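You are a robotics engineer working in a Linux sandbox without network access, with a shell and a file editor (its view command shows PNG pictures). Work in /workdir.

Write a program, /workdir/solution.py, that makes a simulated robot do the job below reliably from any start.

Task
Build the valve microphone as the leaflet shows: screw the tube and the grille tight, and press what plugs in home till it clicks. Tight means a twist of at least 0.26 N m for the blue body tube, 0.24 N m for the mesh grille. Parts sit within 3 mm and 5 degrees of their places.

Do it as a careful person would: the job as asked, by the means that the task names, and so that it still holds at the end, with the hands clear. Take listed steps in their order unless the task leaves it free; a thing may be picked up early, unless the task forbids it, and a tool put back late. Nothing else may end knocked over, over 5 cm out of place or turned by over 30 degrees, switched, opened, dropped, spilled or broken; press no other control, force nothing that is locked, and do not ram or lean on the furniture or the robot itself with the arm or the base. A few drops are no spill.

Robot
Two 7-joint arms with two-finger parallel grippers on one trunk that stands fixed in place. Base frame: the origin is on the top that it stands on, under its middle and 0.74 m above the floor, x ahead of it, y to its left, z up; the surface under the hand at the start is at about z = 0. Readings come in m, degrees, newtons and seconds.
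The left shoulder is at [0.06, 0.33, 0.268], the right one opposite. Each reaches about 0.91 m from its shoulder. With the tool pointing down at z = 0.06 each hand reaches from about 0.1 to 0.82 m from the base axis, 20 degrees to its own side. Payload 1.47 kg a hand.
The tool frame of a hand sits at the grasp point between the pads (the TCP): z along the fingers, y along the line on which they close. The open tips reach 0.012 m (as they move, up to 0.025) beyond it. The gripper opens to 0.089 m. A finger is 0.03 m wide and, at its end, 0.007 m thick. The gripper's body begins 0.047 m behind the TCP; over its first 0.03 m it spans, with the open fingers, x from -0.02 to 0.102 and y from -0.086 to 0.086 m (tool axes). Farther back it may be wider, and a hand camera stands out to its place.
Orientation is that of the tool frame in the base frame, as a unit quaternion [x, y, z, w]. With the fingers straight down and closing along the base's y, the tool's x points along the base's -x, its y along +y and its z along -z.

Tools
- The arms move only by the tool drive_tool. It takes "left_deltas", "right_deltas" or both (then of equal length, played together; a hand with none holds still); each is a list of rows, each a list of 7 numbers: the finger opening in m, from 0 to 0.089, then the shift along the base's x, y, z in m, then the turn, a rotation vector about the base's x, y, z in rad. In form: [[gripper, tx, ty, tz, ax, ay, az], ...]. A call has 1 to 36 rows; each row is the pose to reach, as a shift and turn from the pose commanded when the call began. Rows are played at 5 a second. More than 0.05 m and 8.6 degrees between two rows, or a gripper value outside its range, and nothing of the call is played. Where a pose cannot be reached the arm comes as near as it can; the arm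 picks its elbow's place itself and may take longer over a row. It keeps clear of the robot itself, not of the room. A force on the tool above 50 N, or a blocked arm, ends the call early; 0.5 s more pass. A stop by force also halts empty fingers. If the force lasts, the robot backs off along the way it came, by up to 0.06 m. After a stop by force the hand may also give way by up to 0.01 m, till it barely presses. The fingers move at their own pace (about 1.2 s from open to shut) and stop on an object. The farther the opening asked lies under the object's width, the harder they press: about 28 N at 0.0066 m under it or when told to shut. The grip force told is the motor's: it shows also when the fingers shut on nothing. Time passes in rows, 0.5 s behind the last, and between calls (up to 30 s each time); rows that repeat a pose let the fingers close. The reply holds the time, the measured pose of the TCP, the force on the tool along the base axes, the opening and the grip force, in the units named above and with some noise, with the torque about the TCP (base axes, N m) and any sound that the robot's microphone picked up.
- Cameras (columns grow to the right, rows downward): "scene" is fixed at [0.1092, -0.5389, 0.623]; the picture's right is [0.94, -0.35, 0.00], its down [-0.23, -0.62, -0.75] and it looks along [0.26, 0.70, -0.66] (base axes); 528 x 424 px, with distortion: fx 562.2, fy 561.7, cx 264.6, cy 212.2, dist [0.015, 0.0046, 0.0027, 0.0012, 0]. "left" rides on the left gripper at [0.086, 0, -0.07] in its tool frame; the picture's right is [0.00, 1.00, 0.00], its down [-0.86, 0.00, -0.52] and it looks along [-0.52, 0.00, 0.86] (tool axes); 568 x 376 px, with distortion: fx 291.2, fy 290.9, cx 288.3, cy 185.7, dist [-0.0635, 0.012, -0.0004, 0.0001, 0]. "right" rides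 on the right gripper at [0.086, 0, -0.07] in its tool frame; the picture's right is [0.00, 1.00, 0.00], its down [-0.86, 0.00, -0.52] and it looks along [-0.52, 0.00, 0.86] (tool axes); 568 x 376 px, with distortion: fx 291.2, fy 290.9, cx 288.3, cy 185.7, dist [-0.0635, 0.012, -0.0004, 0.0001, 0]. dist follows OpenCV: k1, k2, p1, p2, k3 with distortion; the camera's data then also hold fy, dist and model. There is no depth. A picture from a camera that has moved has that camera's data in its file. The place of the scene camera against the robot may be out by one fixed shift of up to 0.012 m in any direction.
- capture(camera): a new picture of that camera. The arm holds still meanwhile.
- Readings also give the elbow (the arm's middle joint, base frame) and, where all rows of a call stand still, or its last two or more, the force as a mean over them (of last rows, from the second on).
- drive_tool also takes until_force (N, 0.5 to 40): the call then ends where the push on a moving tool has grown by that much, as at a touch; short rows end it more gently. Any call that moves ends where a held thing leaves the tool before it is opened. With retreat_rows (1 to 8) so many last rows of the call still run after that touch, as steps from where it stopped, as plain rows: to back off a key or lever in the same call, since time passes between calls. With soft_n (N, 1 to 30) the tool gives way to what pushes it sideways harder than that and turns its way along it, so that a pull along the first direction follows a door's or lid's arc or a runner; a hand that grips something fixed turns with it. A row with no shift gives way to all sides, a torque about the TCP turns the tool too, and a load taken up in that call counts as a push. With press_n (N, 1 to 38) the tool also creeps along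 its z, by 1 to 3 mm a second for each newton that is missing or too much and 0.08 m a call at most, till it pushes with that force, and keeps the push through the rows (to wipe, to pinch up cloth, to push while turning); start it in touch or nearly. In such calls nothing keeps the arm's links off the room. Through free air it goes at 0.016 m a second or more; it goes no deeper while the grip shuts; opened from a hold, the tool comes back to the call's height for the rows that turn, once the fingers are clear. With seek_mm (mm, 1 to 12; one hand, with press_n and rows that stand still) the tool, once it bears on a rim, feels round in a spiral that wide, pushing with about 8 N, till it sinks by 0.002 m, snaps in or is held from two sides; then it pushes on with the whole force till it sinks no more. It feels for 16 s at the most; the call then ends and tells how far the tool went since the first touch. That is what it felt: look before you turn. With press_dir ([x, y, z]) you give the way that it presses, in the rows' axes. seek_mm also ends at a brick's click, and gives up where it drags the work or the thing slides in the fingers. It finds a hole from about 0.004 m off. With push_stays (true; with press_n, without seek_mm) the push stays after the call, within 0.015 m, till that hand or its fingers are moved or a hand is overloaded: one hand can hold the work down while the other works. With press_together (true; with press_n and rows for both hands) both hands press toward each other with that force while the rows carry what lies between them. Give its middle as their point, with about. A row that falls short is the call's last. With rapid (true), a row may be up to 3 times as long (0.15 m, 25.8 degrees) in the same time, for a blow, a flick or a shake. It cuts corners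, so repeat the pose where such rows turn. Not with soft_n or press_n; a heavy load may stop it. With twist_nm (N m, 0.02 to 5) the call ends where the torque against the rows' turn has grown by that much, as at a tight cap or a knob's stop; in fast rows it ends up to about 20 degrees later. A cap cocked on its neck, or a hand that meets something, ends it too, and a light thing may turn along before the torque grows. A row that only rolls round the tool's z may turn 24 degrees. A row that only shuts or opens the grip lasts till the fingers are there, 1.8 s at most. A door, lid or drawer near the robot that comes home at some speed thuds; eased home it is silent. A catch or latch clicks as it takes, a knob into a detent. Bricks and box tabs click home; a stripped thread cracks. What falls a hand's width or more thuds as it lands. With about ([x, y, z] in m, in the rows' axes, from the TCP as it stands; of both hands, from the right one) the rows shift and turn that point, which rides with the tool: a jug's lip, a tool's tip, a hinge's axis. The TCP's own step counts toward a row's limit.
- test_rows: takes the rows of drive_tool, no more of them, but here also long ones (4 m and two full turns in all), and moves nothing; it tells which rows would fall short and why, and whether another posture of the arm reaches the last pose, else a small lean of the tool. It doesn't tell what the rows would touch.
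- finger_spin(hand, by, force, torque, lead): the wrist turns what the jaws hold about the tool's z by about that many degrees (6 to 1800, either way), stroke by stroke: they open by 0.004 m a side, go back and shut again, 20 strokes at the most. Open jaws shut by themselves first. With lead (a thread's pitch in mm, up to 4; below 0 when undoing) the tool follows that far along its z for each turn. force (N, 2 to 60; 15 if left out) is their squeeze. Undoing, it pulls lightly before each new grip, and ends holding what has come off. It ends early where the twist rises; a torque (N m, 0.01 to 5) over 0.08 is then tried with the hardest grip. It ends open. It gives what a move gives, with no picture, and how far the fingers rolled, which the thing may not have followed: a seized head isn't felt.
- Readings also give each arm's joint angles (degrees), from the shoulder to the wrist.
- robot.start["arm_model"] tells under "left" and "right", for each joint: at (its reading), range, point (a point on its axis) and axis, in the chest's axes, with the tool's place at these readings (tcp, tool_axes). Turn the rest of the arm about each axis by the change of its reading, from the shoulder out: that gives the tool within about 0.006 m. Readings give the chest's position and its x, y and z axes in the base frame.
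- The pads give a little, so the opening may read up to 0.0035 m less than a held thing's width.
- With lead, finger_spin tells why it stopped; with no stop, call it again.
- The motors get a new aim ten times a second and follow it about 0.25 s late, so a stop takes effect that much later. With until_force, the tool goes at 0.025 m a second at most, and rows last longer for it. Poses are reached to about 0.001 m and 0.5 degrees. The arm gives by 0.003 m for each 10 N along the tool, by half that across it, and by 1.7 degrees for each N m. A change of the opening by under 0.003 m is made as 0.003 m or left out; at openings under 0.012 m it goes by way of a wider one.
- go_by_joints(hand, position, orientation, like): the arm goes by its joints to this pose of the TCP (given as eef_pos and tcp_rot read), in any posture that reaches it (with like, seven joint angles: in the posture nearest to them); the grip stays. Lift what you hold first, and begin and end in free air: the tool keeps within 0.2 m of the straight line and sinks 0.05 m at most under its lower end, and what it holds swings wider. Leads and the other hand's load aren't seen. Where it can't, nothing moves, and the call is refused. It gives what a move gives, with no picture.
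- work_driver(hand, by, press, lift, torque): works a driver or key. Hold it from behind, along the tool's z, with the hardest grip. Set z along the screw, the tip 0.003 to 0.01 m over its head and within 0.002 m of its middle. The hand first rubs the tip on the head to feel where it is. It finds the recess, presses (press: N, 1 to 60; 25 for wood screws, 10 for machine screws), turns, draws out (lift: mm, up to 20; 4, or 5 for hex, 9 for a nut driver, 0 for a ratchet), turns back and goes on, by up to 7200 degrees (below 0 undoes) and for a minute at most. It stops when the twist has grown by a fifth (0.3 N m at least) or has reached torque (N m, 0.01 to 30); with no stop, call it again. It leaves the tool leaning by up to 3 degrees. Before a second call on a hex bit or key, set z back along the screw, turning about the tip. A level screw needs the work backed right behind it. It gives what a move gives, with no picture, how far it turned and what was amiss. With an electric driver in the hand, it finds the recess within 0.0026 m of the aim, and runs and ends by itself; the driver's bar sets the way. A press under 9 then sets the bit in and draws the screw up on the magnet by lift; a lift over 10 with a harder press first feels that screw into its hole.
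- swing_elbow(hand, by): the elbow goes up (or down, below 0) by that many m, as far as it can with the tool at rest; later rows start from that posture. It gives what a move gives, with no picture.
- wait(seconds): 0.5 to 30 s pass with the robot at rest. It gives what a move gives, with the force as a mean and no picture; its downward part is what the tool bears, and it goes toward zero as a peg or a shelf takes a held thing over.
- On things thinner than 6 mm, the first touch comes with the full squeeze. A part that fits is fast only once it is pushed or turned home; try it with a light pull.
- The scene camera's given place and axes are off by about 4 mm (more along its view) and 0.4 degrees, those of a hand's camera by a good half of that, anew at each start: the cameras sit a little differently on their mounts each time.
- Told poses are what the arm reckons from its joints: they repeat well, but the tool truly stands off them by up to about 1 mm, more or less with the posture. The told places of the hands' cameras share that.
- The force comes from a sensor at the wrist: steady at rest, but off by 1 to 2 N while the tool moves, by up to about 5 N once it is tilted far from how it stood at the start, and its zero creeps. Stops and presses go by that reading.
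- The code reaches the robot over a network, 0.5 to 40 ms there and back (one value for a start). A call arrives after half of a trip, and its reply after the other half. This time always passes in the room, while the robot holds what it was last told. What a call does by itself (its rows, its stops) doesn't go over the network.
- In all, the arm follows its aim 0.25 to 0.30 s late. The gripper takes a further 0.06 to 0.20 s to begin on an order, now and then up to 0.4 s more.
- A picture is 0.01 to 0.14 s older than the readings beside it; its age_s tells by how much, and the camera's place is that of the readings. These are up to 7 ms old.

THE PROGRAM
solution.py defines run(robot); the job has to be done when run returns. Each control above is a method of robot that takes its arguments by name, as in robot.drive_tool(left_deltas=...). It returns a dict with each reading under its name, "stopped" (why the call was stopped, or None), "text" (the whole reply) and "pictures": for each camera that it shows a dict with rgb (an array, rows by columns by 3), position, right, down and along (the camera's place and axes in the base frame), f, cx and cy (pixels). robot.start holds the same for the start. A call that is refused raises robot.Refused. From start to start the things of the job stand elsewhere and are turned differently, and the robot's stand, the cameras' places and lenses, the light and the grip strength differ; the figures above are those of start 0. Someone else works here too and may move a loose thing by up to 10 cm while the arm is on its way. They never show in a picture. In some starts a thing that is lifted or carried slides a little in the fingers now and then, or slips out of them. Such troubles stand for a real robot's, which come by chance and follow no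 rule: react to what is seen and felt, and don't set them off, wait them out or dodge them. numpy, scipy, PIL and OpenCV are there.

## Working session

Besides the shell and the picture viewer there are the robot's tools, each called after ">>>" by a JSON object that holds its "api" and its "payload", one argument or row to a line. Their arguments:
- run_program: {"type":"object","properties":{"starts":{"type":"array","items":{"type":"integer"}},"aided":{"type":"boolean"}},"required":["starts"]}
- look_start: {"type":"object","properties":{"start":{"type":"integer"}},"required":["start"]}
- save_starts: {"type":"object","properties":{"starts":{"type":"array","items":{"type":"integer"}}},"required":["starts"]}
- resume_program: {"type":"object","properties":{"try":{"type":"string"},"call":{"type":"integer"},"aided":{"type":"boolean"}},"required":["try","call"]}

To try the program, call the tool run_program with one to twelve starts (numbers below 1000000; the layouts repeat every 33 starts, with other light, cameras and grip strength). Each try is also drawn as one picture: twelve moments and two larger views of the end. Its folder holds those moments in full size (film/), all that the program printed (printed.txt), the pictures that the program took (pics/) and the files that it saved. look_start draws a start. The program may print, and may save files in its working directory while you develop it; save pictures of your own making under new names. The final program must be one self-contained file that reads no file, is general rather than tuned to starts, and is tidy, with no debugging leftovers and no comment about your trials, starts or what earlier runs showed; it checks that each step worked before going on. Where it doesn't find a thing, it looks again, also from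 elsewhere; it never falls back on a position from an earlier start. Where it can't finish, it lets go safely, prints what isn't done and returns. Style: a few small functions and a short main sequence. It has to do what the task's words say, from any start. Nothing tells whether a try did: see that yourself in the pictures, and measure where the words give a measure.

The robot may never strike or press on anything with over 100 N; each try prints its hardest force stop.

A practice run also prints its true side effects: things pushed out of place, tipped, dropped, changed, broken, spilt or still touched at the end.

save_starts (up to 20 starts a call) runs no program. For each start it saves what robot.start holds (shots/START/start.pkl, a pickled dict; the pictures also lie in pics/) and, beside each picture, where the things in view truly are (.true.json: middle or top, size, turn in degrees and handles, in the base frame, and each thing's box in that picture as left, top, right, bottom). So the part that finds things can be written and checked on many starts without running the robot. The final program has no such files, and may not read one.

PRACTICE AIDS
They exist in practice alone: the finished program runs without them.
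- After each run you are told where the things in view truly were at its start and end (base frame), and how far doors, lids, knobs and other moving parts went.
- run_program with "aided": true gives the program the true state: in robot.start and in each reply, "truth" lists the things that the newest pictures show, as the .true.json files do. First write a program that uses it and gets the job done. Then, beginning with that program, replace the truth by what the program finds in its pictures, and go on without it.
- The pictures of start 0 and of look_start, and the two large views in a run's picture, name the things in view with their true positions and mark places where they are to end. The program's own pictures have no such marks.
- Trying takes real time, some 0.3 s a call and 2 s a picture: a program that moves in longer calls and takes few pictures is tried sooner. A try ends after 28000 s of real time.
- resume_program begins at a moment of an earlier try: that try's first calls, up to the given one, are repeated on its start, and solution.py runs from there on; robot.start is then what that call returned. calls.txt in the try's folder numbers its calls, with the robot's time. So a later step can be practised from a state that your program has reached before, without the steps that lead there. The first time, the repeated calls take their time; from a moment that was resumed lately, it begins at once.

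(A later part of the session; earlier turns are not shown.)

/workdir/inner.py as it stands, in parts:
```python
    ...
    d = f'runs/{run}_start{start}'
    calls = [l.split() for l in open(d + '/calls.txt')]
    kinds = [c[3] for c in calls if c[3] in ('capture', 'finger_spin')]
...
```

>>> {"api": "run_program", "payload": {
  "starts": [222,223,224,225,226,227,229,231,232,250,254,263]
}}

```text
start 222: the program ran to its end; ended at 1715 s after 1045 calls; force stops 0; side effects: none; picture: runs/045_start222/film.png
truly, at the start (base frame, m): microphone base middle [0.251, -0.039, 0.042], turned 18.0 degrees; rubber ring middle [0.404, 0.197, 0.013], turned -109.0 degrees; brass ring middle [0.412, -0.036, 0.004], turned -36.0 degrees; copper transformer middle [0.212, 0.087, 0.016], turned -16.0 degrees; red capacitor middle [0.298, 0.201, 0.014], turned 54.0 degrees; glass valve middle [0.253, 0.306, 0.008], turned 83.0 degrees; circuit board middle [0.372, 0.301, 0.009], turned 138.0 degrees; blue body tube middle [0.366, -0.2, 0.035], turned -1.0 degrees; gold capsule middle [0.342, -0.471, 0.006], turned 14.0 degrees; mesh grille middle [0.26, -0.538, 0.026], turned -7.0 degrees; metal post middle [0.37, -0.297, 0.072], turned -90.0 degrees; pop screen middle [0.37, -0.38, 0.062], turned -90.0 degrees; purple parts board middle [0.31, -0.305, 0.017], turned -90.0 degrees; microphone leaflet middle [0.614, -0.028, 0.133], turned -90.0 degrees; beige parts board middle [0.31, 0.185, 0.011], turned -90.0 degrees; cassette case middle [0.663, -0.404, 0.026], turned -93.0 degrees
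truly, at the end (base frame, m): microphone base middle [0.247, -0.037, 0.042], turned 16.0 degrees; rubber ring middle [0.247, -0.036, 0.065], turned 47.0 degrees; brass ring middle [0.247, -0.037, 0.152], turned -60.0 degrees; blue body tube middle [0.247, -0.037, 0.117], turned 58.0 degrees; mesh grille middle [0.247, -0.037, 0.189], turned -159.0 degrees; metal post middle [0.262, -0.091, 0.077], turned -164.0 degrees; pop screen middle [0.262, -0.091, 0.177], turned 15.0 degrees; yellow sock middle [0.354, 0.742, 0.026], its own corners (two of the hem, then the upper outer ends) [[0.314, 0.697, 0.005], [0.361, 0.782, 0.015], [0.342, 0.805, 0.006], [0.399, 0.784, 0.01]], the middle of its top edge [0.378, 0.708, 0.023], 28% lying open; yellow sock middle [0.353, 0.59, 0.021], its own corners (two of the hem, then the upper outer ends) [[0.286, 0.566, 0.005], [0.371, 0.555, 0.026], [0.366, 0.604, 0.006], [0.381, 0.649, 0.009]], the middle of its top edge [0.325, 0.622, 0.03], 32% lying open; grey basket middle [0.225, 0.672, 0.035], turned -90.0 degrees; stage towel middle [0.11, 0.655, 0.027], its own corners [[0.086, 0.719, 0.007], [0.243, 0.678, 0.015], [0.226, 0.546, 0.007], [0.01, 0.564, 0.06]], 35% lying open; red t-shirt middle [0.626, 0.684, 0.05], its own corners (two of the hem, then the upper outer ends) [[0.725, 0.64, 0.006], [0.692, 0.659, 0.005], [0.723, 0.723, 0.034], [0.722, 0.709, 0.008]], the middle of its top edge [0.567, 0.705, 0.083], 12% lying open

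start 223: the program ran to its end; ended at 1874 s after 1151 calls; force stops 0; side effects: none; picture: runs/045_start223/film.png
truly, at the start (base frame, m): microphone base middle [0.269, -0.065, 0.042], turned -83.0 degrees; rubber ring middle [0.359, 0.075, 0.011], turned 71.0 degrees; brass ring middle [0.267, -0.233, 0.013], turned -24.0 degrees; copper transformer middle [0.295, 0.237, 0.016], turned -129.0 degrees; red capacitor middle [0.373, 0.226, 0.014], turned -103.0 degrees; glass valve middle [0.281, 0.363, 0.008], turned 73.0 degrees; circuit board middle [0.362, 0.286, 0.011], turned -155.0 degrees; blue body tube middle [0.375, -0.188, 0.035], turned -33.0 degrees; gold capsule middle [0.318, -0.478, 0.006], turned -42.0 degrees; mesh grille middle [0.314, -0.367, 0.036], turned -97.0 degrees; metal post middle [0.37, -0.297, 0.072], turned -90.0 degrees; pop screen middle [0.37, -0.38, 0.062], turned -90.0 degrees; beige parts board middle [0.31, 0.185, 0.011], turned -90.0 degrees; microphone leaflet middle [0.576, -0.1, 0.133], turned -96.0 degrees; purple parts board middle [0.31, -0.305, 0.017], turned -90.0 degrees; teal t-shirt middle [0.614, 0.432, 0.048], its own corners (two of the hem, then the upper outer ends) [[0.52, 0.424, 0.008], [0.625, 0.451, 0.006], [0.533, 0.303, 0.016], [0.545, 0.492, 0.005]], the middle of its top edge [0.724, 0.4, 0.009], 12% lying open
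truly, at the end (base frame, m): microphone base middle [0.268, -0.062, 0.042], turned -76.0 degrees; rubber ring middle [0.269, -0.062, 0.065], turned -179.0 degrees; brass ring middle [0.268, -0.062, 0.152], turned 127.0 degrees; blue body tube middle [0.268, -0.062, 0.117], turned 96.0 degrees; mesh grille middle [0.268, -0.062, 0.189], turned 48.0 degrees; metal post middle [0.214, -0.076, 0.077], turned 104.0 degrees; pop screen middle [0.214, -0.076, 0.177], turned 106.0 degrees; grey basket middle [0.225, 0.672, 0.035], turned -90.0 degrees
circuit board: the circuit board slipped from the fingers

start 224: the program ran to its end; ended at 1755 s after 1052 calls; force stops 0; side effects: none; picture: runs/045_start224/film.png
truly, at the start (base frame, m): microphone base middle [0.342, 0.049, 0.042], turned -17.0 degrees; rubber ring middle [0.353, 0.312, 0.013], turned -180.0 degrees; brass ring middle [0.299, -0.1, 0.013], turned 34.0 degrees; copper transformer middle [0.267, 0.195, 0.016], turned 51.0 degrees; red capacitor middle [0.417, 0.141, 0.006], turned 130.0 degrees; glass valve middle [0.262, 0.435, 0.008], turned -151.0 degrees; circuit board middle [0.407, 0.235, 0.013], turned -38.0 degrees; blue body tube middle [0.422, -0.104, 0.035], turned -125.0 degrees; gold capsule middle [0.34, -0.246, 0.015], turned 111.0 degrees; mesh grille middle [0.323, -0.317, 0.036], turned 132.0 degrees; metal post middle [0.395, -0.201, 0.072], turned -94.0 degrees; pop screen middle [0.389, -0.284, 0.062], turned -94.0 degrees; microphone leaflet middle [0.593, 0.1, 0.133], turned -90.0 degrees; beige parts board middle [0.31, 0.285, 0.011], turned -90.0 degrees; purple parts board middle [0.335, -0.204, 0.017], turned -94.0 degrees
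truly, at the end (base frame, m): microphone base middle [0.342, 0.049, 0.042], turned -18.0 degrees; rubber ring middle [0.341, 0.05, 0.065], turned -30.0 degrees; brass ring middle [0.342, 0.049, 0.152], turned 54.0 degrees; blue body tube middle [0.342, 0.049, 0.117], turned 91.0 degrees; mesh grille middle [0.342, 0.049, 0.189], turned -162.0 degrees; metal post middle [0.324, -0.004, 0.077], turned 162.0 degrees; pop screen middle [0.324, -0.004, 0.177], turned -17.0 degrees; grey basket middle [0.225, 0.772, 0.035], turned -90.0 degrees; cream basket middle [0.622, 0.65, 0.04], turned -90.0 degrees; teal t-shirt middle [0.614, 0.532, 0.048], its own corners (two of the hem, then the upper outer ends) [[0.52, 0.524, 0.008], [0.625, 0.551, 0.006], [0.533, 0.403, 0.016], [0.545, 0.592, 0.005]], the middle of its top edge [0.725, 0.5, 0.009], 12% lying open

start 225: the program ran to its end; ended at 2305 s after 1401 calls; force stops 0; side effects: none; picture: runs/045_start225/film.png
truly, at the start (base frame, m): microphone base middle [0.231, -0.038, 0.042], turned 7.0 degrees; rubber ring middle [0.389, 0.256, 0.013], turned 20.0 degrees; brass ring middle [0.267, -0.188, 0.013], turned -93.0 degrees; copper transformer middle [0.413, 0.172, 0.016], turned -166.0 degrees; red capacitor middle [0.246, 0.087, 0.014], turned -177.0 degrees; glass valve middle [0.228, 0.331, 0.008], turned -166.0 degrees; circuit board middle [0.427, 0.085, 0.01], turned -66.0 degrees; blue body tube middle [0.43, -0.039, 0.026], turned -95.0 degrees; gold capsule middle [0.32, -0.34, 0.015], turned -136.0 degrees; mesh grille middle [0.288, -0.459, 0.03], turned -126.0 degrees; metal post middle [0.37, -0.297, 0.072], turned -90.0 degrees; pop screen middle [0.37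, -0.38, 0.062], turned -90.0 degrees; purple parts board middle [0.31, -0.305, 0.017], turned -90.0 degrees; beige parts board middle [0.317, 0.184, 0.011], turned -86.0 degrees; microphone leaflet middle [0.607, -0.097, 0.133], turned -87.0 degrees; cassette case middle [0.663, -0.404, 0.026], turned -93.0 degrees
truly, at the end (base frame, m): microphone base middle [0.229, -0.039, 0.042], turned 7.0 degrees; rubber ring middle [0.229, -0.039, 0.065], turned -114.0 degrees; brass ring middle [0.229, -0.039, 0.152], turned -55.0 degrees; blue body tube middle [0.229, -0.039, 0.117], turned 3.0 degrees; mesh grille middle [0.229, -0.039, 0.189], turned -59.0 degrees; metal post middle [0.236, -0.095, 0.077], turned -173.0 degrees; pop screen middle [0.236, -0.095, 0.177], turned -172.0 degrees; yellow sock middle [0.353, 0.59, 0.021], its own corners (two of the hem, then the upper outer ends) [[0.286, 0.566, 0.005], [0.371, 0.555, 0.026], [0.366, 0.604, 0.006], [0.381, 0.649, 0.009]], the middle of its top edge [0.325, 0.622, 0.03], 32% lying open; grey basket middle [0.225, 0.672, 0.035], turned -90.0 degrees; red t-shirt middle [0.626, 0.684, 0.05], its own corners (two of the hem, then the upper outer ends) [[0.725, 0.64, 0.006], [0.692, 0.659, 0.005], [0.723, 0.723, 0.034], [0.722, 0.709, 0.008]], the middle of its top edge [0.567, 0.705, 0.083], 12% lying open
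tube: the right hand met something on its way
tube: the right hand met something on its way
tube: the right hand met something on its way

start 226: the program ran to its end; ended at 1947 s after 1176 calls; force stops 0; side effects: none; picture: runs/045_start226/film.png
truly, at the start (base frame, m): microphone base middle [0.238, -0.058, 0.042], turned -31.0 degrees; rubber ring middle [0.334, 0.181, 0.013], turned 164.0 degrees; brass ring middle [0.378, -0.221, 0.013], turned 39.0 degrees; copper transformer middle [0.381, 0.089, 0.016], turned -152.0 degrees; red capacitor middle [0.184, 0.126, 0.005], turned 30.0 degrees; glass valve middle [0.262, 0.335, 0.008], turned 19.0 degrees; circuit board middle [0.414, 0.262, 0.012], turned -46.0 degrees; blue body tube middle [0.421, -0.087, 0.026], turned 115.0 degrees; gold capsule middle [0.33, -0.473, 0.006], turned -128.0 degrees; mesh grille middle [0.299, -0.36, 0.036], turned 124.0 degrees; metal post middle [0.37, -0.297, 0.072], turned -90.0 degrees; pop screen middle [0.37, -0.38, 0.062], turned -90.0 degrees; purple parts board middle [0.31, -0.305, 0.017], turned -90.0 degrees; microphone leaflet middle [0.606, -0.032, 0.133], turned -90.0 degrees; beige parts board middle [0.31, 0.185, 0.011], turned -90.0 degrees; cassette case middle [0.663, -0.404, 0.026], turned -93.0 degrees
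truly, at the end (base frame, m): microphone base middle [0.236, -0.057, 0.042], turned -33.0 degrees; rubber ring middle [0.237, -0.057, 0.065], turned 105.0 degrees; brass ring middle [0.236, -0.056, 0.152], turned -8.0 degrees; blue body tube middle [0.236, -0.057, 0.117], turned -125.0 degrees; mesh grille middle [0.236, -0.057, 0.189], turned -43.0 degrees; pop screen middle [0.206, -0.104, 0.177], turned 147.0 degrees; grey basket middle [0.225, 0.672, 0.035], turned -90.0 degrees

start 227: the program ran to its end; ended at 1910 s after 1218 calls; force stops 0; side effects: none; picture: runs/045_start227/film.png
truly, at the start (base frame, m): microphone base middle [0.201, -0.073, 0.042], turned 3.0 degrees; rubber ring middle [0.251, 0.164, 0.013], turned -87.0 degrees; brass ring middle [0.272, -0.221, 0.01], turned 17.0 degrees; copper transformer middle [0.16, 0.056, 0.016], turned 53.0 degrees; red capacitor middle [0.334, 0.021, 0.012], turned -64.0 degrees; glass valve middle [0.2, 0.195, 0.037], turned -90.0 degrees; circuit board middle [0.379, 0.278, 0.004], turned -135.0 degrees; blue body tube middle [0.369, -0.076, 0.026], turned -159.0 degrees; gold capsule middle [0.28, -0.463, 0.015], turned 160.0 degrees; mesh grille middle [0.218, -0.399, 0.036], turned -82.0 degrees; metal post middle [0.32, -0.347, 0.072], turned -90.0 degrees; pop screen middle [0.32, -0.43, 0.062], turned -90.0 degrees; microphone leaflet middle [0.573, -0.03, 0.133], turned -89.0 degrees; purple parts board middle [0.26, -0.355, 0.017], turned -90.0 degrees; beige parts board middle [0.26, 0.135, 0.011], turned -90.0 degrees; cassette case middle [0.613, -0.454, 0.026], turned -93.0 degrees
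truly, at the end (base frame, m): microphone base middle [0.199, -0.074, 0.042], turned 1.0 degrees; rubber ring middle [0.2, -0.075, 0.065], turned -61.0 degrees; brass ring middle [0.199, -0.074, 0.152], turned -163.0 degrees; blue body tube middle [0.199, -0.074, 0.117], turned 28.0 degrees; mesh grille middle [0.199, -0.074, 0.189], turned 41.0 degrees; metal post middle [0.2, -0.13, 0.077], turned 179.0 degrees; pop screen middle [0.2, -0.13, 0.177], turned 0.0 degrees; yellow sock middle [0.298, 0.698, 0.026], its own corners (two of the hem, then the upper outer ends) [[0.258, 0.653, 0.005], [0.305, 0.738, 0.015], [0.285, 0.762, 0.006], [0.342, 0.741, 0.01]], the middle of its top edge [0.322, 0.665, 0.023], 29% lying open; grey basket middle [0.169, 0.627, 0.035], turned -90.0 degrees; red t-shirt middle [0.576, 0.634, 0.05], its own corners (two of the hem, then the upper outer ends) [[0.675, 0.591, 0.006], [0.642, 0.609, 0.005], [0.673, 0.673, 0.034], [0.672, 0.659, 0.008]], the middle of its top edge [0.517, 0.655, 0.083], 12% lying open; stage towel middle [0.054, 0.61, 0.027], its own corners [[0.03, 0.674, 0.007], [0.187, 0.633, 0.015], [0.171, 0.501, 0.007], [-0.047, 0.519, 0.06]], 35% lying open; cassette case middle [0.61, -0.61, 0.009], turned -102.0 degrees

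start 229: the program ran to its end; ended at 1847 s after 1127 calls; force stops 0; side effects: none; picture: runs/045_start229/film.png
truly, at the start (base frame, m): microphone base middle [0.204, 0.002, 0.042], turned 111.0 degrees; rubber ring middle [0.369, 0.155, 0.013], turned -134.0 degrees; brass ring middle [0.229, -0.153, 0.013], turned -121.0 degrees; copper transformer middle [0.215, 0.134, 0.016], turned -38.0 degrees; red capacitor middle [0.364, 0.214, 0.014], turned 18.0 degrees; glass valve middle [0.202, 0.371, 0.008], turned 113.0 degrees; circuit board middle [0.246, 0.299, 0.013], turned -35.0 degrees; blue body tube middle [0.371, -0.08, 0.026], turned -2.0 degrees; gold capsule middle [0.201, -0.391, 0.012], turned 5.0 degrees; mesh grille middle [0.292, -0.418, 0.027], turned 20.0 degrees; metal post middle [0.32, -0.247, 0.072], turned -90.0 degrees; pop screen middle [0.32, -0.33, 0.062], turned -90.0 degrees; microphone leaflet middle [0.536, -0.063, 0.133], turned -93.0 degrees; beige parts board middle [0.267, 0.234, 0.011], turned -89.0 degrees; purple parts board middle [0.26, -0.255, 0.017], turned -90.0 degrees; teal t-shirt middle [0.564, 0.482, 0.048], its own corners (two of the hem, then the upper outer ends) [[0.47, 0.474, 0.008], [0.575, 0.501, 0.006], [0.483, 0.353, 0.016], [0.495, 0.542, 0.005]], the middle of its top edge [0.675, 0.45, 0.009], 12% lying open
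truly, at the end (base frame, m): microphone base middle [0.202, 0.001, 0.042], turned 111.0 degrees; rubber ring middle [0.202, 0.002, 0.065], turned -38.0 degrees; brass ring middle [0.203, 0.002, 0.152], turned -107.0 degrees; blue body tube middle [0.202, 0.001, 0.117], turned 65.0 degrees; mesh grille middle [0.202, 0.001, 0.189], turned -89.0 degrees; metal post middle [0.255, 0.021, 0.077], turned -70.0 degrees; pop screen middle [0.255, 0.021, 0.177], turned -69.0 degrees; cream basket middle [0.572, 0.6, 0.04], turned -90.0 degrees; teal t-shirt middle [0.564, 0.482, 0.048], its own corners (two of the hem, then the upper outer ends) [[0.47, 0.474, 0.008], [0.575, 0.501, 0.006], [0.483, 0.353, 0.016], [0.495, 0.542, 0.005]], the middle of its top edge [0.675, 0.45, 0.009], 12% lying open

start 231: the program ran to its end; ended at 2355 s after 1485 calls; force stops 0; side effects: none; picture: runs/045_start231/film.png
truly, at the start (base frame, m): microphone base middle [0.232, 0.176, 0.042], turned 75.0 degrees; rubber ring middle [0.344, 0.457, 0.013], turned 27.0 degrees; brass ring middle [0.282, 0.014, 0.013], turned 2.0 degrees; copper transformer middle [0.288, 0.342, 0.016], turned 74.0 degrees; red capacitor middle [0.414, 0.397, 0.014], turned 138.0 degrees; glass valve middle [0.266, 0.497, 0.037], turned -94.0 degrees; circuit board middle [0.344, 0.532, 0.011], turned -149.0 degrees; blue body tube middle [0.427, 0.06, 0.033], turned -21.0 degrees; metal post middle [0.37, -0.047, 0.072], turned -90.0 degrees; pop screen middle [0.37, -0.13, 0.062], turned -90.0 degrees; microphone leaflet middle [0.606, 0.234, 0.133], turned -87.0 degrees; purple parts board middle [0.31, -0.055, 0.017], turned -90.0 degrees; beige parts board middle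 [0.321, 0.433, 0.011], turned -94.0 degrees; cassette case middle [0.663, -0.154, 0.026], turned -93.0 degrees; cassette case middle [0.665, -0.15, 0.009], turned -84.0 degrees; teal t-shirt middle [0.614, 0.682, 0.048], its own corners (two of the hem, then the upper outer ends) [[0.52, 0.674, 0.008], [0.625, 0.701, 0.006], [0.534, 0.553, 0.016], [0.545, 0.742, 0.005]], the middle of its top edge [0.725, 0.65, 0.009], 12% lying open
truly, at the end (base frame, m): microphone base middle [0.232, 0.175, 0.042], turned 76.0 degrees; rubber ring middle [0.231, 0.175, 0.065], turned -76.0 degrees; brass ring middle [0.232, 0.176, 0.152], turned 114.0 degrees; blue body tube middle [0.232, 0.175, 0.117], turned -119.0 degrees; mesh grille middle [0.232, 0.175, 0.189], turned -167.0 degrees; metal post middle [0.286, 0.161, 0.077], turned -104.0 degrees; pop screen middle [0.286, 0.161, 0.177], turned -104.0 degrees; teal t-shirt middle [0.614, 0.682, 0.048], its own corners (two of the hem, then the upper outer ends) [[0.52, 0.674, 0.008], [0.625, 0.701, 0.006], [0.534, 0.553, 0.016], [0.545, 0.742, 0.005]], the middle of its top edge [0.725, 0.65, 0.009], 12% lying open; cream basket middle [0.622, 0.8, 0.04], turned -90.0 degrees; beige parts board middle [0.321, 0.433, 0.011], turned -94.0 degrees
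tube: the right hand met something on its way
tube: the right hand met something on its way
tube: the right hand met something on its way
grille: the grille is not where it was
grille: the grille is not where it was
grille: the grille is not where it was
grille: the fingers did not close on the grille as they should

start 232: the program ran to its end; ended at 1899 s after 1163 calls; force stops 0; side effects: none; picture: runs/045_start232/film.png
truly, at the start (base frame, m): microphone base middle [0.364, 0.062, 0.042], turned 3.0 degrees; rubber ring middle [0.421, 0.279, 0.011], turned 2.0 degrees; brass ring middle [0.259, -0.096, 0.013], turned -95.0 degrees; copper transformer middle [0.297, 0.257, 0.016], turned 121.0 degrees; red capacitor middle [0.405, 0.218, 0.014], turned -60.0 degrees; glass valve middle [0.258, 0.415, 0.008], turned 124.0 degrees; circuit board middle [0.336, 0.173, 0.009], turned 63.0 degrees; blue body tube middle [0.437, -0.121, 0.031], turned -74.0 degrees; gold capsule middle [0.323, -0.201, 0.015], turned -178.0 degrees; mesh grille middle [0.332, -0.382, 0.027], turned -60.0 degrees; metal post middle [0.37, -0.197, 0.072], turned -90.0 degrees; pop screen middle [0.37, -0.28, 0.062], turned -90.0 degrees; microphone leaflet middle [0.598, -0.003, 0.133], turned -91.0 degrees; purple parts board middle [0.31, -0.205, 0.017], turned -90.0 degrees; beige parts board middle [0.31, 0.285, 0.011], turned -90.0 degrees; cassette case middle [0.663, -0.304, 0.026], turned -93.0 degrees
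truly, at the end (base frame, m): microphone base middle [0.363, 0.062, 0.042], turned 1.0 degrees; rubber ring middle [0.363, 0.062, 0.065], turned -84.0 degrees; brass ring middle [0.364, 0.062, 0.152], turned -74.0 degrees; blue body tube middle [0.363, 0.062, 0.117], turned -16.0 degrees; mesh grille middle [0.363, 0.062, 0.189], turned 130.0 degrees; metal post middle [0.364, 0.006, 0.077], turned -179.0 degrees; pop screen middle [0.364, 0.006, 0.177], turned 1.0 degrees; yellow sock middle [0.353, 0.69, 0.021], its own corners (two of the hem, then the upper outer ends) [[0.286, 0.666, 0.005], [0.371, 0.655, 0.026], [0.366, 0.704, 0.006], [0.381, 0.749, 0.009]], the middle of its top edge [0.325, 0.722, 0.03], 32% lying open; grey basket middle [0.225, 0.772, 0.035], turned -90.0 degrees; red t-shirt middle [0.626, 0.784, 0.05], its own corners (two of the hem, then the upper outer ends) [[0.725, 0.74, 0.006], [0.692, 0.759, 0.005], [0.723, 0.823, 0.034], [0.722, 0.809, 0.008]], the middle of its top edge [0.567, 0.805, 0.083], 12% lying open; cream basket middle [0.622, 0.65, 0.04], turned -90.0 degrees; teal t-shirt middle [0.614, 0.532, 0.048], its own corners (two of the hem, then the upper outer ends) [[0.52, 0.524, 0.008], [0.625, 0.551, 0.006], [0.533, 0.403, 0.016], [0.545, 0.592, 0.005]], the middle of its top edge [0.725, 0.5, 0.009], 12% lying open
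rubber ring: no hand reaches the rubber ring

start 250: the program ran to its end; ended at 2043 s after 1233 calls; force stops 0; side effects: none; picture: runs/045_start250/film.png
truly, at the start (base frame, m): microphone base middle [0.244, 0.218, 0.042], turned -95.0 degrees; rubber ring middle [0.384, 0.459, 0.013], turned 24.0 degrees; brass ring middle [0.233, 0.081, 0.01], turned -154.0 degrees; copper transformer middle [0.29, 0.541, 0.012], turned 99.0 degrees; red capacitor middle [0.198, 0.371, 0.006], turned -91.0 degrees; glass valve middle [0.244, 0.592, 0.008], turned 156.0 degrees; circuit board middle [0.369, 0.515, 0.013], turned 81.0 degrees; blue body tube middle [0.333, 0.065, 0.035], turned 64.0 degrees; gold capsule middle [0.321, -0.163, 0.015], turned -161.0 degrees; mesh grille middle [0.284, -0.078, 0.036], turned -91.0 degrees; metal post middle [0.37, -0.047, 0.072], turned -90.0 degrees; pop screen middle [0.37, -0.13, 0.062], turned -90.0 degrees; beige parts board middle [0.327, 0.43, 0.011], turned -86.0 degrees; microphone leaflet middle [0.594, 0.212, 0.133], turned -79.0 degrees; purple parts board middle [0.31, -0.055, 0.017], turned -90.0 degrees; teal t-shirt middle [0.614, 0.683, 0.048], its own corners (two of the hem, then the upper outer ends) [[0.52, 0.674, 0.008], [0.624, 0.702, 0.006], [0.533, 0.554, 0.016], [0.545, 0.742, 0.005]], the middle of its top edge [0.724, 0.65, 0.009], 12% lying open
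truly, at the end (base frame, m): microphone base middle [0.278, 0.217, 0.042], turned -93.0 degrees; rubber ring middle [0.278, 0.216, 0.065], turned 56.0 degrees; brass ring middle [0.278, 0.216, 0.152], turned -131.0 degrees; blue body tube middle [0.278, 0.217, 0.117], turned -21.0 degrees; mesh grille middle [0.278, 0.217, 0.189], turned 102.0 degrees; metal post middle [0.222, 0.22, 0.077], turned 88.0 degrees; pop screen middle [0.222, 0.22, 0.177], turned 87.0 degrees; yellow sock middle [0.353, 0.841, 0.021], its own corners (two of the hem, then the upper outer ends) [[0.285, 0.816, 0.005], [0.371, 0.805, 0.026], [0.366, 0.854, 0.006], [0.38, 0.899, 0.009]], the middle of its top edge [0.324, 0.872, 0.03], 32% lying open; grey basket middle [0.225, 0.922, 0.035], turned -90.0 degrees; teal t-shirt middle [0.614, 0.683, 0.048], its own corners (two of the hem, then the upper outer ends) [[0.52, 0.674, 0.008], [0.624, 0.702, 0.006], [0.533, 0.554, 0.016], [0.545, 0.742, 0.005]], the middle of its top edge [0.724, 0.65, 0.009], 12% lying open; yellow sock middle [0.354, 0.992, 0.026], its own corners (two of the hem, then the upper outer ends) [[0.314, 0.947, 0.005], [0.361, 1.032, 0.015], [0.341, 1.056, 0.006], [0.399, 1.035, 0.01]], the middle of its top edge [0.377, 0.958, 0.023], 28% lying open; stage towel middle [0.109, 0.905, 0.027], its own corners [[0.086, 0.969, 0.007], [0.243, 0.928, 0.015], [0.226, 0.796, 0.007], [0.01, 0.814, 0.06]], 35% lying open; cream basket middle [0.622, 0.8, 0.04], turned -90.0 degrees; beige parts board middle [0.327, 0.43, 0.011], turned -86.0 degrees
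capacitor: the fingers did not close on the capacitor as they should

start 254: the program ran to its end; ended at 1890 s after 1174 calls; force stops 0; side effects: none; picture: runs/045_start254/film.png
truly, at the start (base frame, m): microphone base middle [0.204, -0.111, 0.042], turned -171.0 degrees; rubber ring middle [0.293, 0.149, 0.013], turned -117.0 degrees; brass ring middle [0.247, -0.289, 0.013], turned -15.0 degrees; copper transformer middle [0.357, -0.01, 0.007], turned -37.0 degrees; red capacitor middle [0.413, 0.168, 0.006], turned -120.0 degrees; glass valve middle [0.2, 0.195, 0.037], turned -90.0 degrees; circuit board middle [0.237, 0.068, 0.013], turned -4.0 degrees; blue body tube middle [0.348, -0.241, 0.035], turned 76.0 degrees; gold capsule middle [0.223, -0.381, 0.015], turned 56.0 degrees; mesh grille middle [0.239, -0.526, 0.027], turned -93.0 degrees; metal post middle [0.32, -0.347, 0.072], turned -90.0 degrees; pop screen middle [0.32, -0.43, 0.062], turned -90.0 degrees; microphone leaflet middle [0.541, -0.106, 0.133], turned -79.0 degrees; purple parts board middle [0.26, -0.355, 0.017], turned -90.0 degrees; beige parts board middle [0.26, 0.135, 0.011], turned -90.0 degrees; cassette case middle [0.613, -0.454, 0.026], turned -93.0 degrees
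truly, at the end (base frame, m): microphone base middle [0.236, -0.113, 0.042], turned -179.0 degrees; rubber ring middle [0.236, -0.112, 0.065], turned -30.0 degrees; brass ring middle [0.237, -0.113, 0.152], turned -15.0 degrees; blue body tube middle [0.236, -0.113, 0.117], turned -9.0 degrees; mesh grille middle [0.236, -0.113, 0.189], turned 10.0 degrees; metal post middle [0.235, -0.057, 0.077], turned 1.0 degrees; pop screen middle [0.235, -0.057, 0.177], turned 1.0 degrees; cassette case middle [0.61, -0.61, 0.009], turned -102.0 degrees
valve: the left arm was stopped on its way

start 263: the program ran to its end; ended at 2111 s after 1277 calls; force stops 0; side effects: none; picture: runs/045_start263/film.png
truly, at the start (base frame, m): microphone base middle [0.208, 0.212, 0.042], turned -173.0 degrees; rubber ring middle [0.367, 0.524, 0.01], turned -24.0 degrees; brass ring middle [0.2, 0.02, 0.013], turned -90.0 degrees; copper transformer middle [0.269, 0.429, 0.016], turned 127.0 degrees; red capacitor middle [0.272, 0.549, 0.005], turned 85.0 degrees; glass valve middle [0.152, 0.582, 0.008], turned -76.0 degrees; circuit board middle [0.351, 0.395, 0.013], turned -34.0 degrees; blue body tube middle [0.335, 0.057, 0.035], turned 162.0 degrees; gold capsule middle [0.227, -0.076, 0.015], turned -170.0 degrees; mesh grille middle [0.2, -0.135, 0.042], turned -90.0 degrees; metal post middle [0.32, -0.047, 0.072], turned -90.0 degrees; pop screen middle [0.32, -0.13, 0.062], turned -90.0 degrees; microphone leaflet middle [0.527, 0.208, 0.133], turned -95.0 degrees; yellow sock middle [0.303, 0.84, 0.021], its own corners (two of the hem, then the upper outer ends) [[0.236, 0.816, 0.005], [0.321, 0.805, 0.026], [0.316, 0.854, 0.006],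 [0.331, 0.899, 0.009]], the middle of its top edge [0.275, 0.872, 0.03], 32% lying open; purple parts board middle [0.26, -0.055, 0.017], turned -90.0 degrees; cassette case middle [0.613, -0.154, 0.026], turned -93.0 degrees
truly, at the end (base frame, m): microphone base middle [0.208, 0.175, 0.042], turned -170.0 degrees; rubber ring middle [0.208, 0.176, 0.065], turned -148.0 degrees; brass ring middle [0.209, 0.176, 0.152], turned -100.0 degrees; blue body tube middle [0.208, 0.175, 0.117], turned -6.0 degrees; mesh grille middle [0.208, 0.175, 0.189], turned 70.0 degrees; metal post middle [0.199, 0.23, 0.077], turned -171.0 degrees; pop screen middle [0.199, 0.23, 0.177], turned -169.0 degrees; yellow sock middle [0.303, 0.84, 0.021], its own corners (two of the hem, then the upper outer ends) [[0.236, 0.816, 0.005], [0.321, 0.805, 0.026], [0.316, 0.854, 0.006], [0.331, 0.899, 0.009]], the middle of its top edge [0.275, 0.872, 0.03], 32% lying open; teal t-shirt middle [0.564, 0.682, 0.048], its own corners (two of the hem, then the upper outer ends) [[0.47, 0.674, 0.008], [0.575, 0.701, 0.006], [0.484, 0.553, 0.016], [0.495, 0.742, 0.005]], the middle of its top edge [0.675, 0.65, 0.009], 12% lying open; cream basket middle [0.572, 0.8, 0.04], turned -90.0 degrees; grey basket middle [0.175, 0.922, 0.035], turned -90.0 degrees; yellow sock middle [0.304, 0.992, 0.026], its own corners (two of the hem, then the upper outer ends) [[0.264, 0.947, 0.005], [0.311, 1.032, 0.015], [0.292, 1.055, 0.006], [0.349, 1.034, 0.01]], the middle of its top edge [0.328, 0.958, 0.023], 28% lying open; red t-shirt middle [0.576, 0.934, 0.05], its own corners (two of the hem, then the upper outer ends) [[0.675, 0.891, 0.006], [0.643, 0.909, 0.005], [0.673, 0.973, 0.034], [0.672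, 0.959, 0.008]], the middle of its top edge [0.517, 0.955, 0.083], 12% lying open; beige parts board middle [0.26, 0.435, 0.011], turned -90.0 degrees; stage towel middle [0.06, 0.905, 0.027], its own corners [[0.036, 0.969, 0.007], [0.193, 0.928, 0.015], [0.176, 0.796, 0.007], [-0.04, 0.815, 0.06]], 35% lying open
tube: the left arm finds no way
```

```bash
cd /workdir; python inner.py 045 222:0.247,-0.037 223:0.268,-0.062 224:0.342,0.049 225:0.229,-0.039 226:0.236,-0.057 227:0.199,-0.074 229:0.202,0.001 231:0.232,0.175 232:0.363,0.062 250:0.278,0.217 254:0.236,-0.113 263:0.208,0.175
```

```text
(no output)
```

View /workdir/v/a.png

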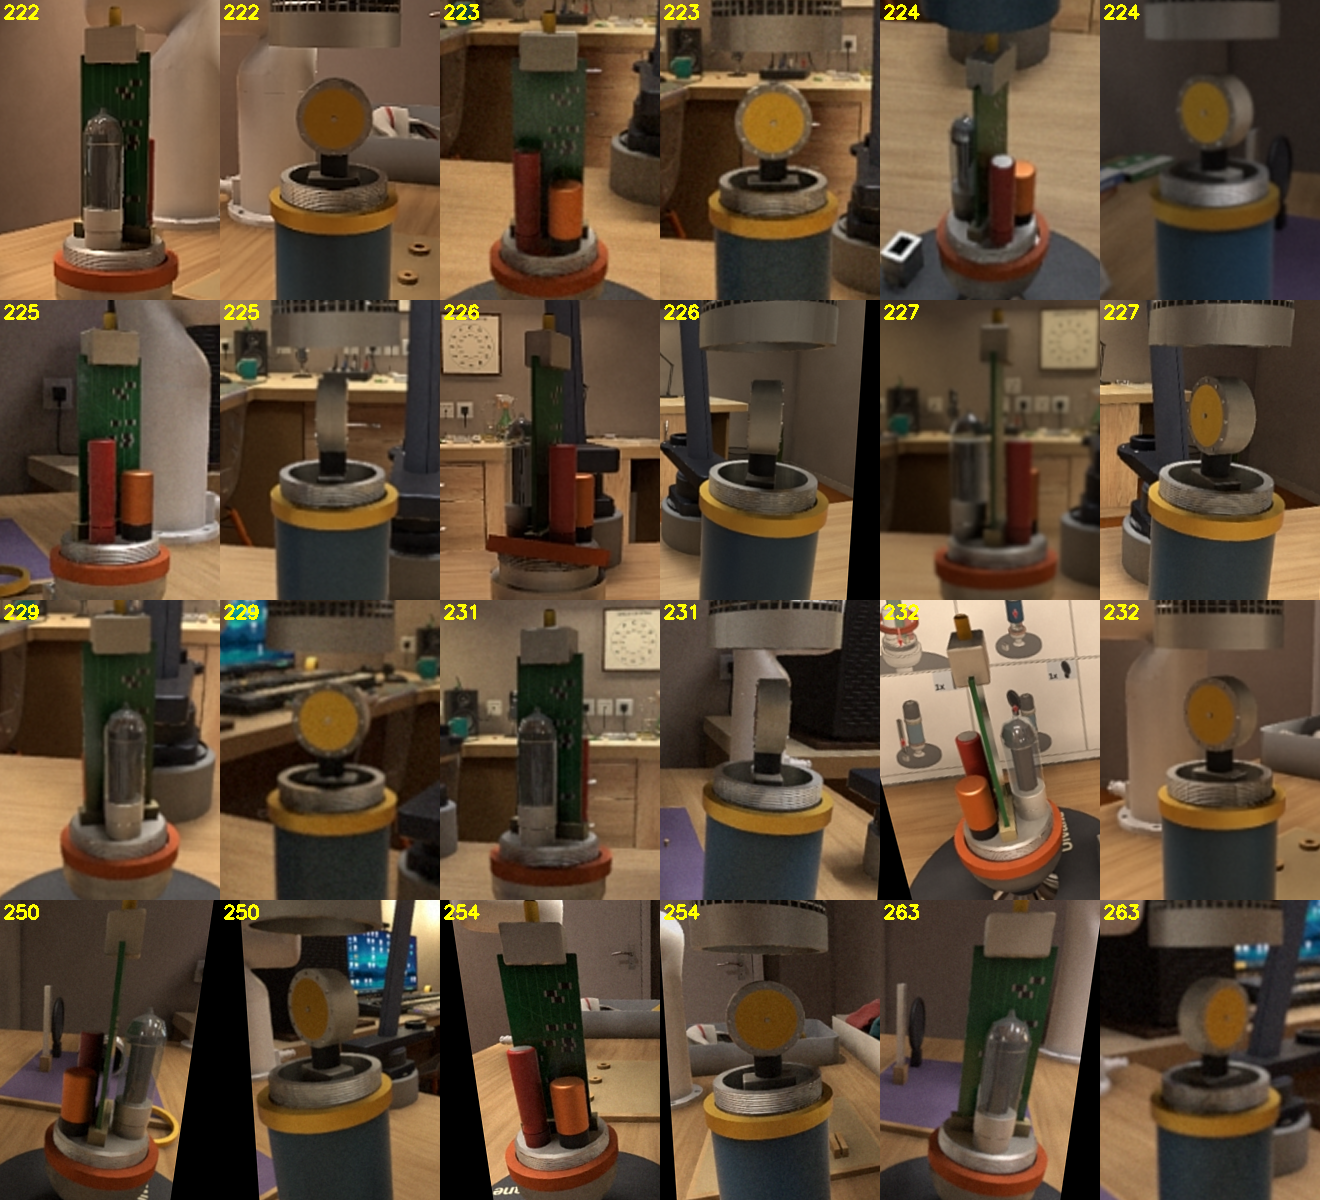

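```bash
cd /workdir; cat > seq.py <<'EOF'
import sys, glob, re, json, cv2, numpy as np
# seq.py RUN_DIR first last (indices counted back from a finger_spin, or 'n' + picture numbers)
d = sys.argv[1]
calls = [l.split() for l in open(d + '/calls.txt')]
caps = [c for c in calls if c[3] == 'capture']
pics = [f for n, f in sorted((int(re.findall(r'(\d+)_', f.split('/')[-1])[0]), f) for f in glob.glob(d + '/pics/*.png')) if n > 0]
t0, t1 = float(sys.argv[2]), float(sys.argv[3])
sel = [(c, f) for c, f in zip(caps, pics) if t0 <= float(c[1]) <= t1]
k = 0.47 if len(sel) > 12 else 0.6
n = 5 if len(sel) > 12 else 4
ims = [cv2.putText(cv2.resize(cv2.imread(f), None, fx=k, fy=k, interpolation=cv2.INTER_AREA), f'{c[0]} {c[1]}s {f.split("/")[-1][:-4]}', (5, 15), 0, .45, (0, 255, 255), 1) for c, f in sel][:30]
while len(ims) % n: ims.append(0 * ims[0])
cv2.imwrite(sys.argv[4] if len(sys.argv) > 4 else 'v/a.png', np.vstack([np.hstack(ims[i:i + n]) for i in range(0, len(ims), n)]))
print(len(sel))
EOF
grep finger_spin runs/045_start225/calls.txt runs/045_start231/calls.txt; python seq.py runs/045_start225 1090 1400
```

```text
runs/045_start225/calls.txt:909 1523.9 s finger_spin
runs/045_start225/calls.txt:1227 2052.3 s finger_spin
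runs/045_start231/calls.txt:823 1336.3 s finger_spin
runs/045_start231/calls.txt:1318 2135.5 s finger_spin
23
```

View /workdir/v/a.png

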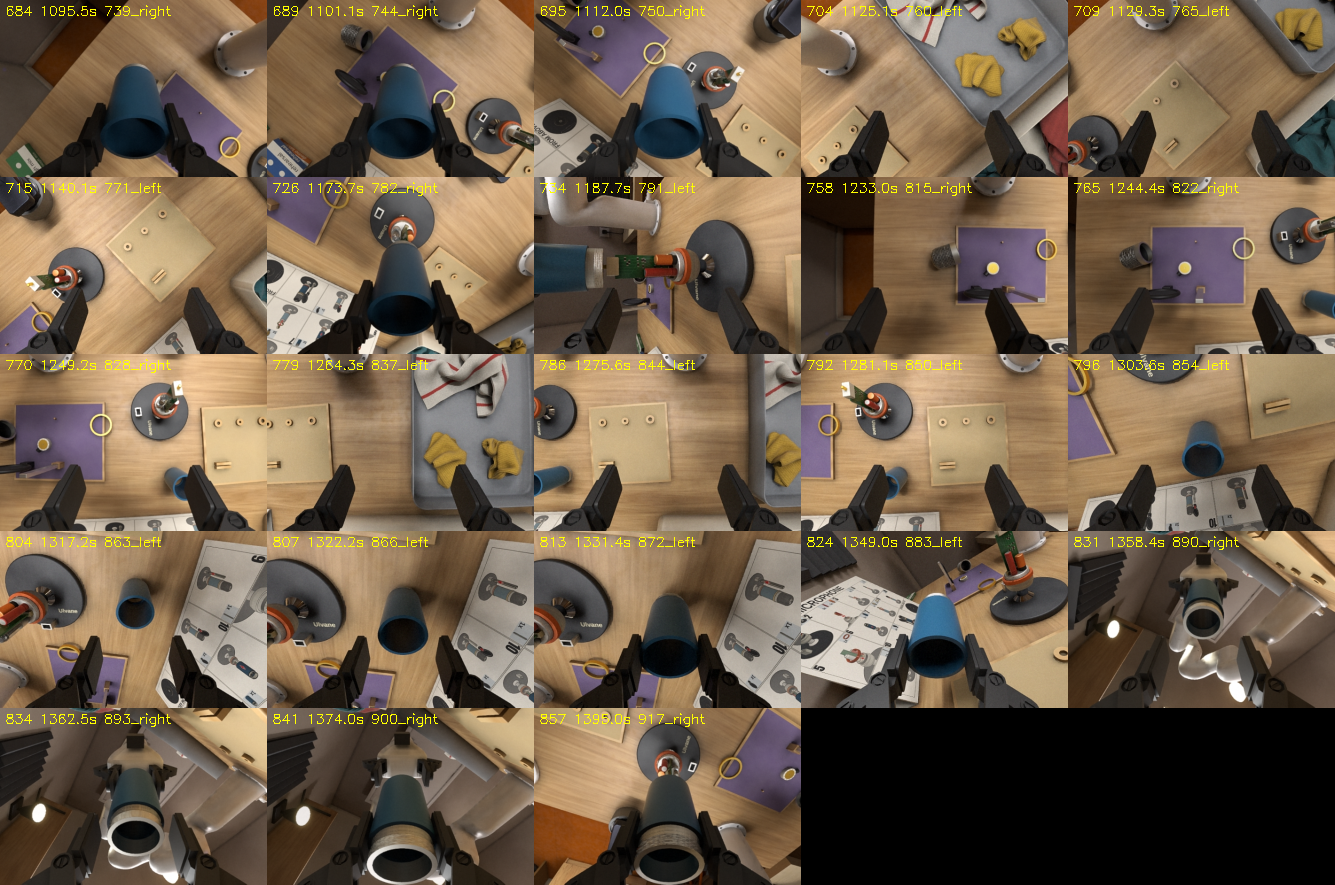

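```bash
cd /workdir; python seq.py runs/045_start225 790 985 v/a.png; python seq.py runs/045_start231 640 900 v/b.png
```

```text
16
23
```

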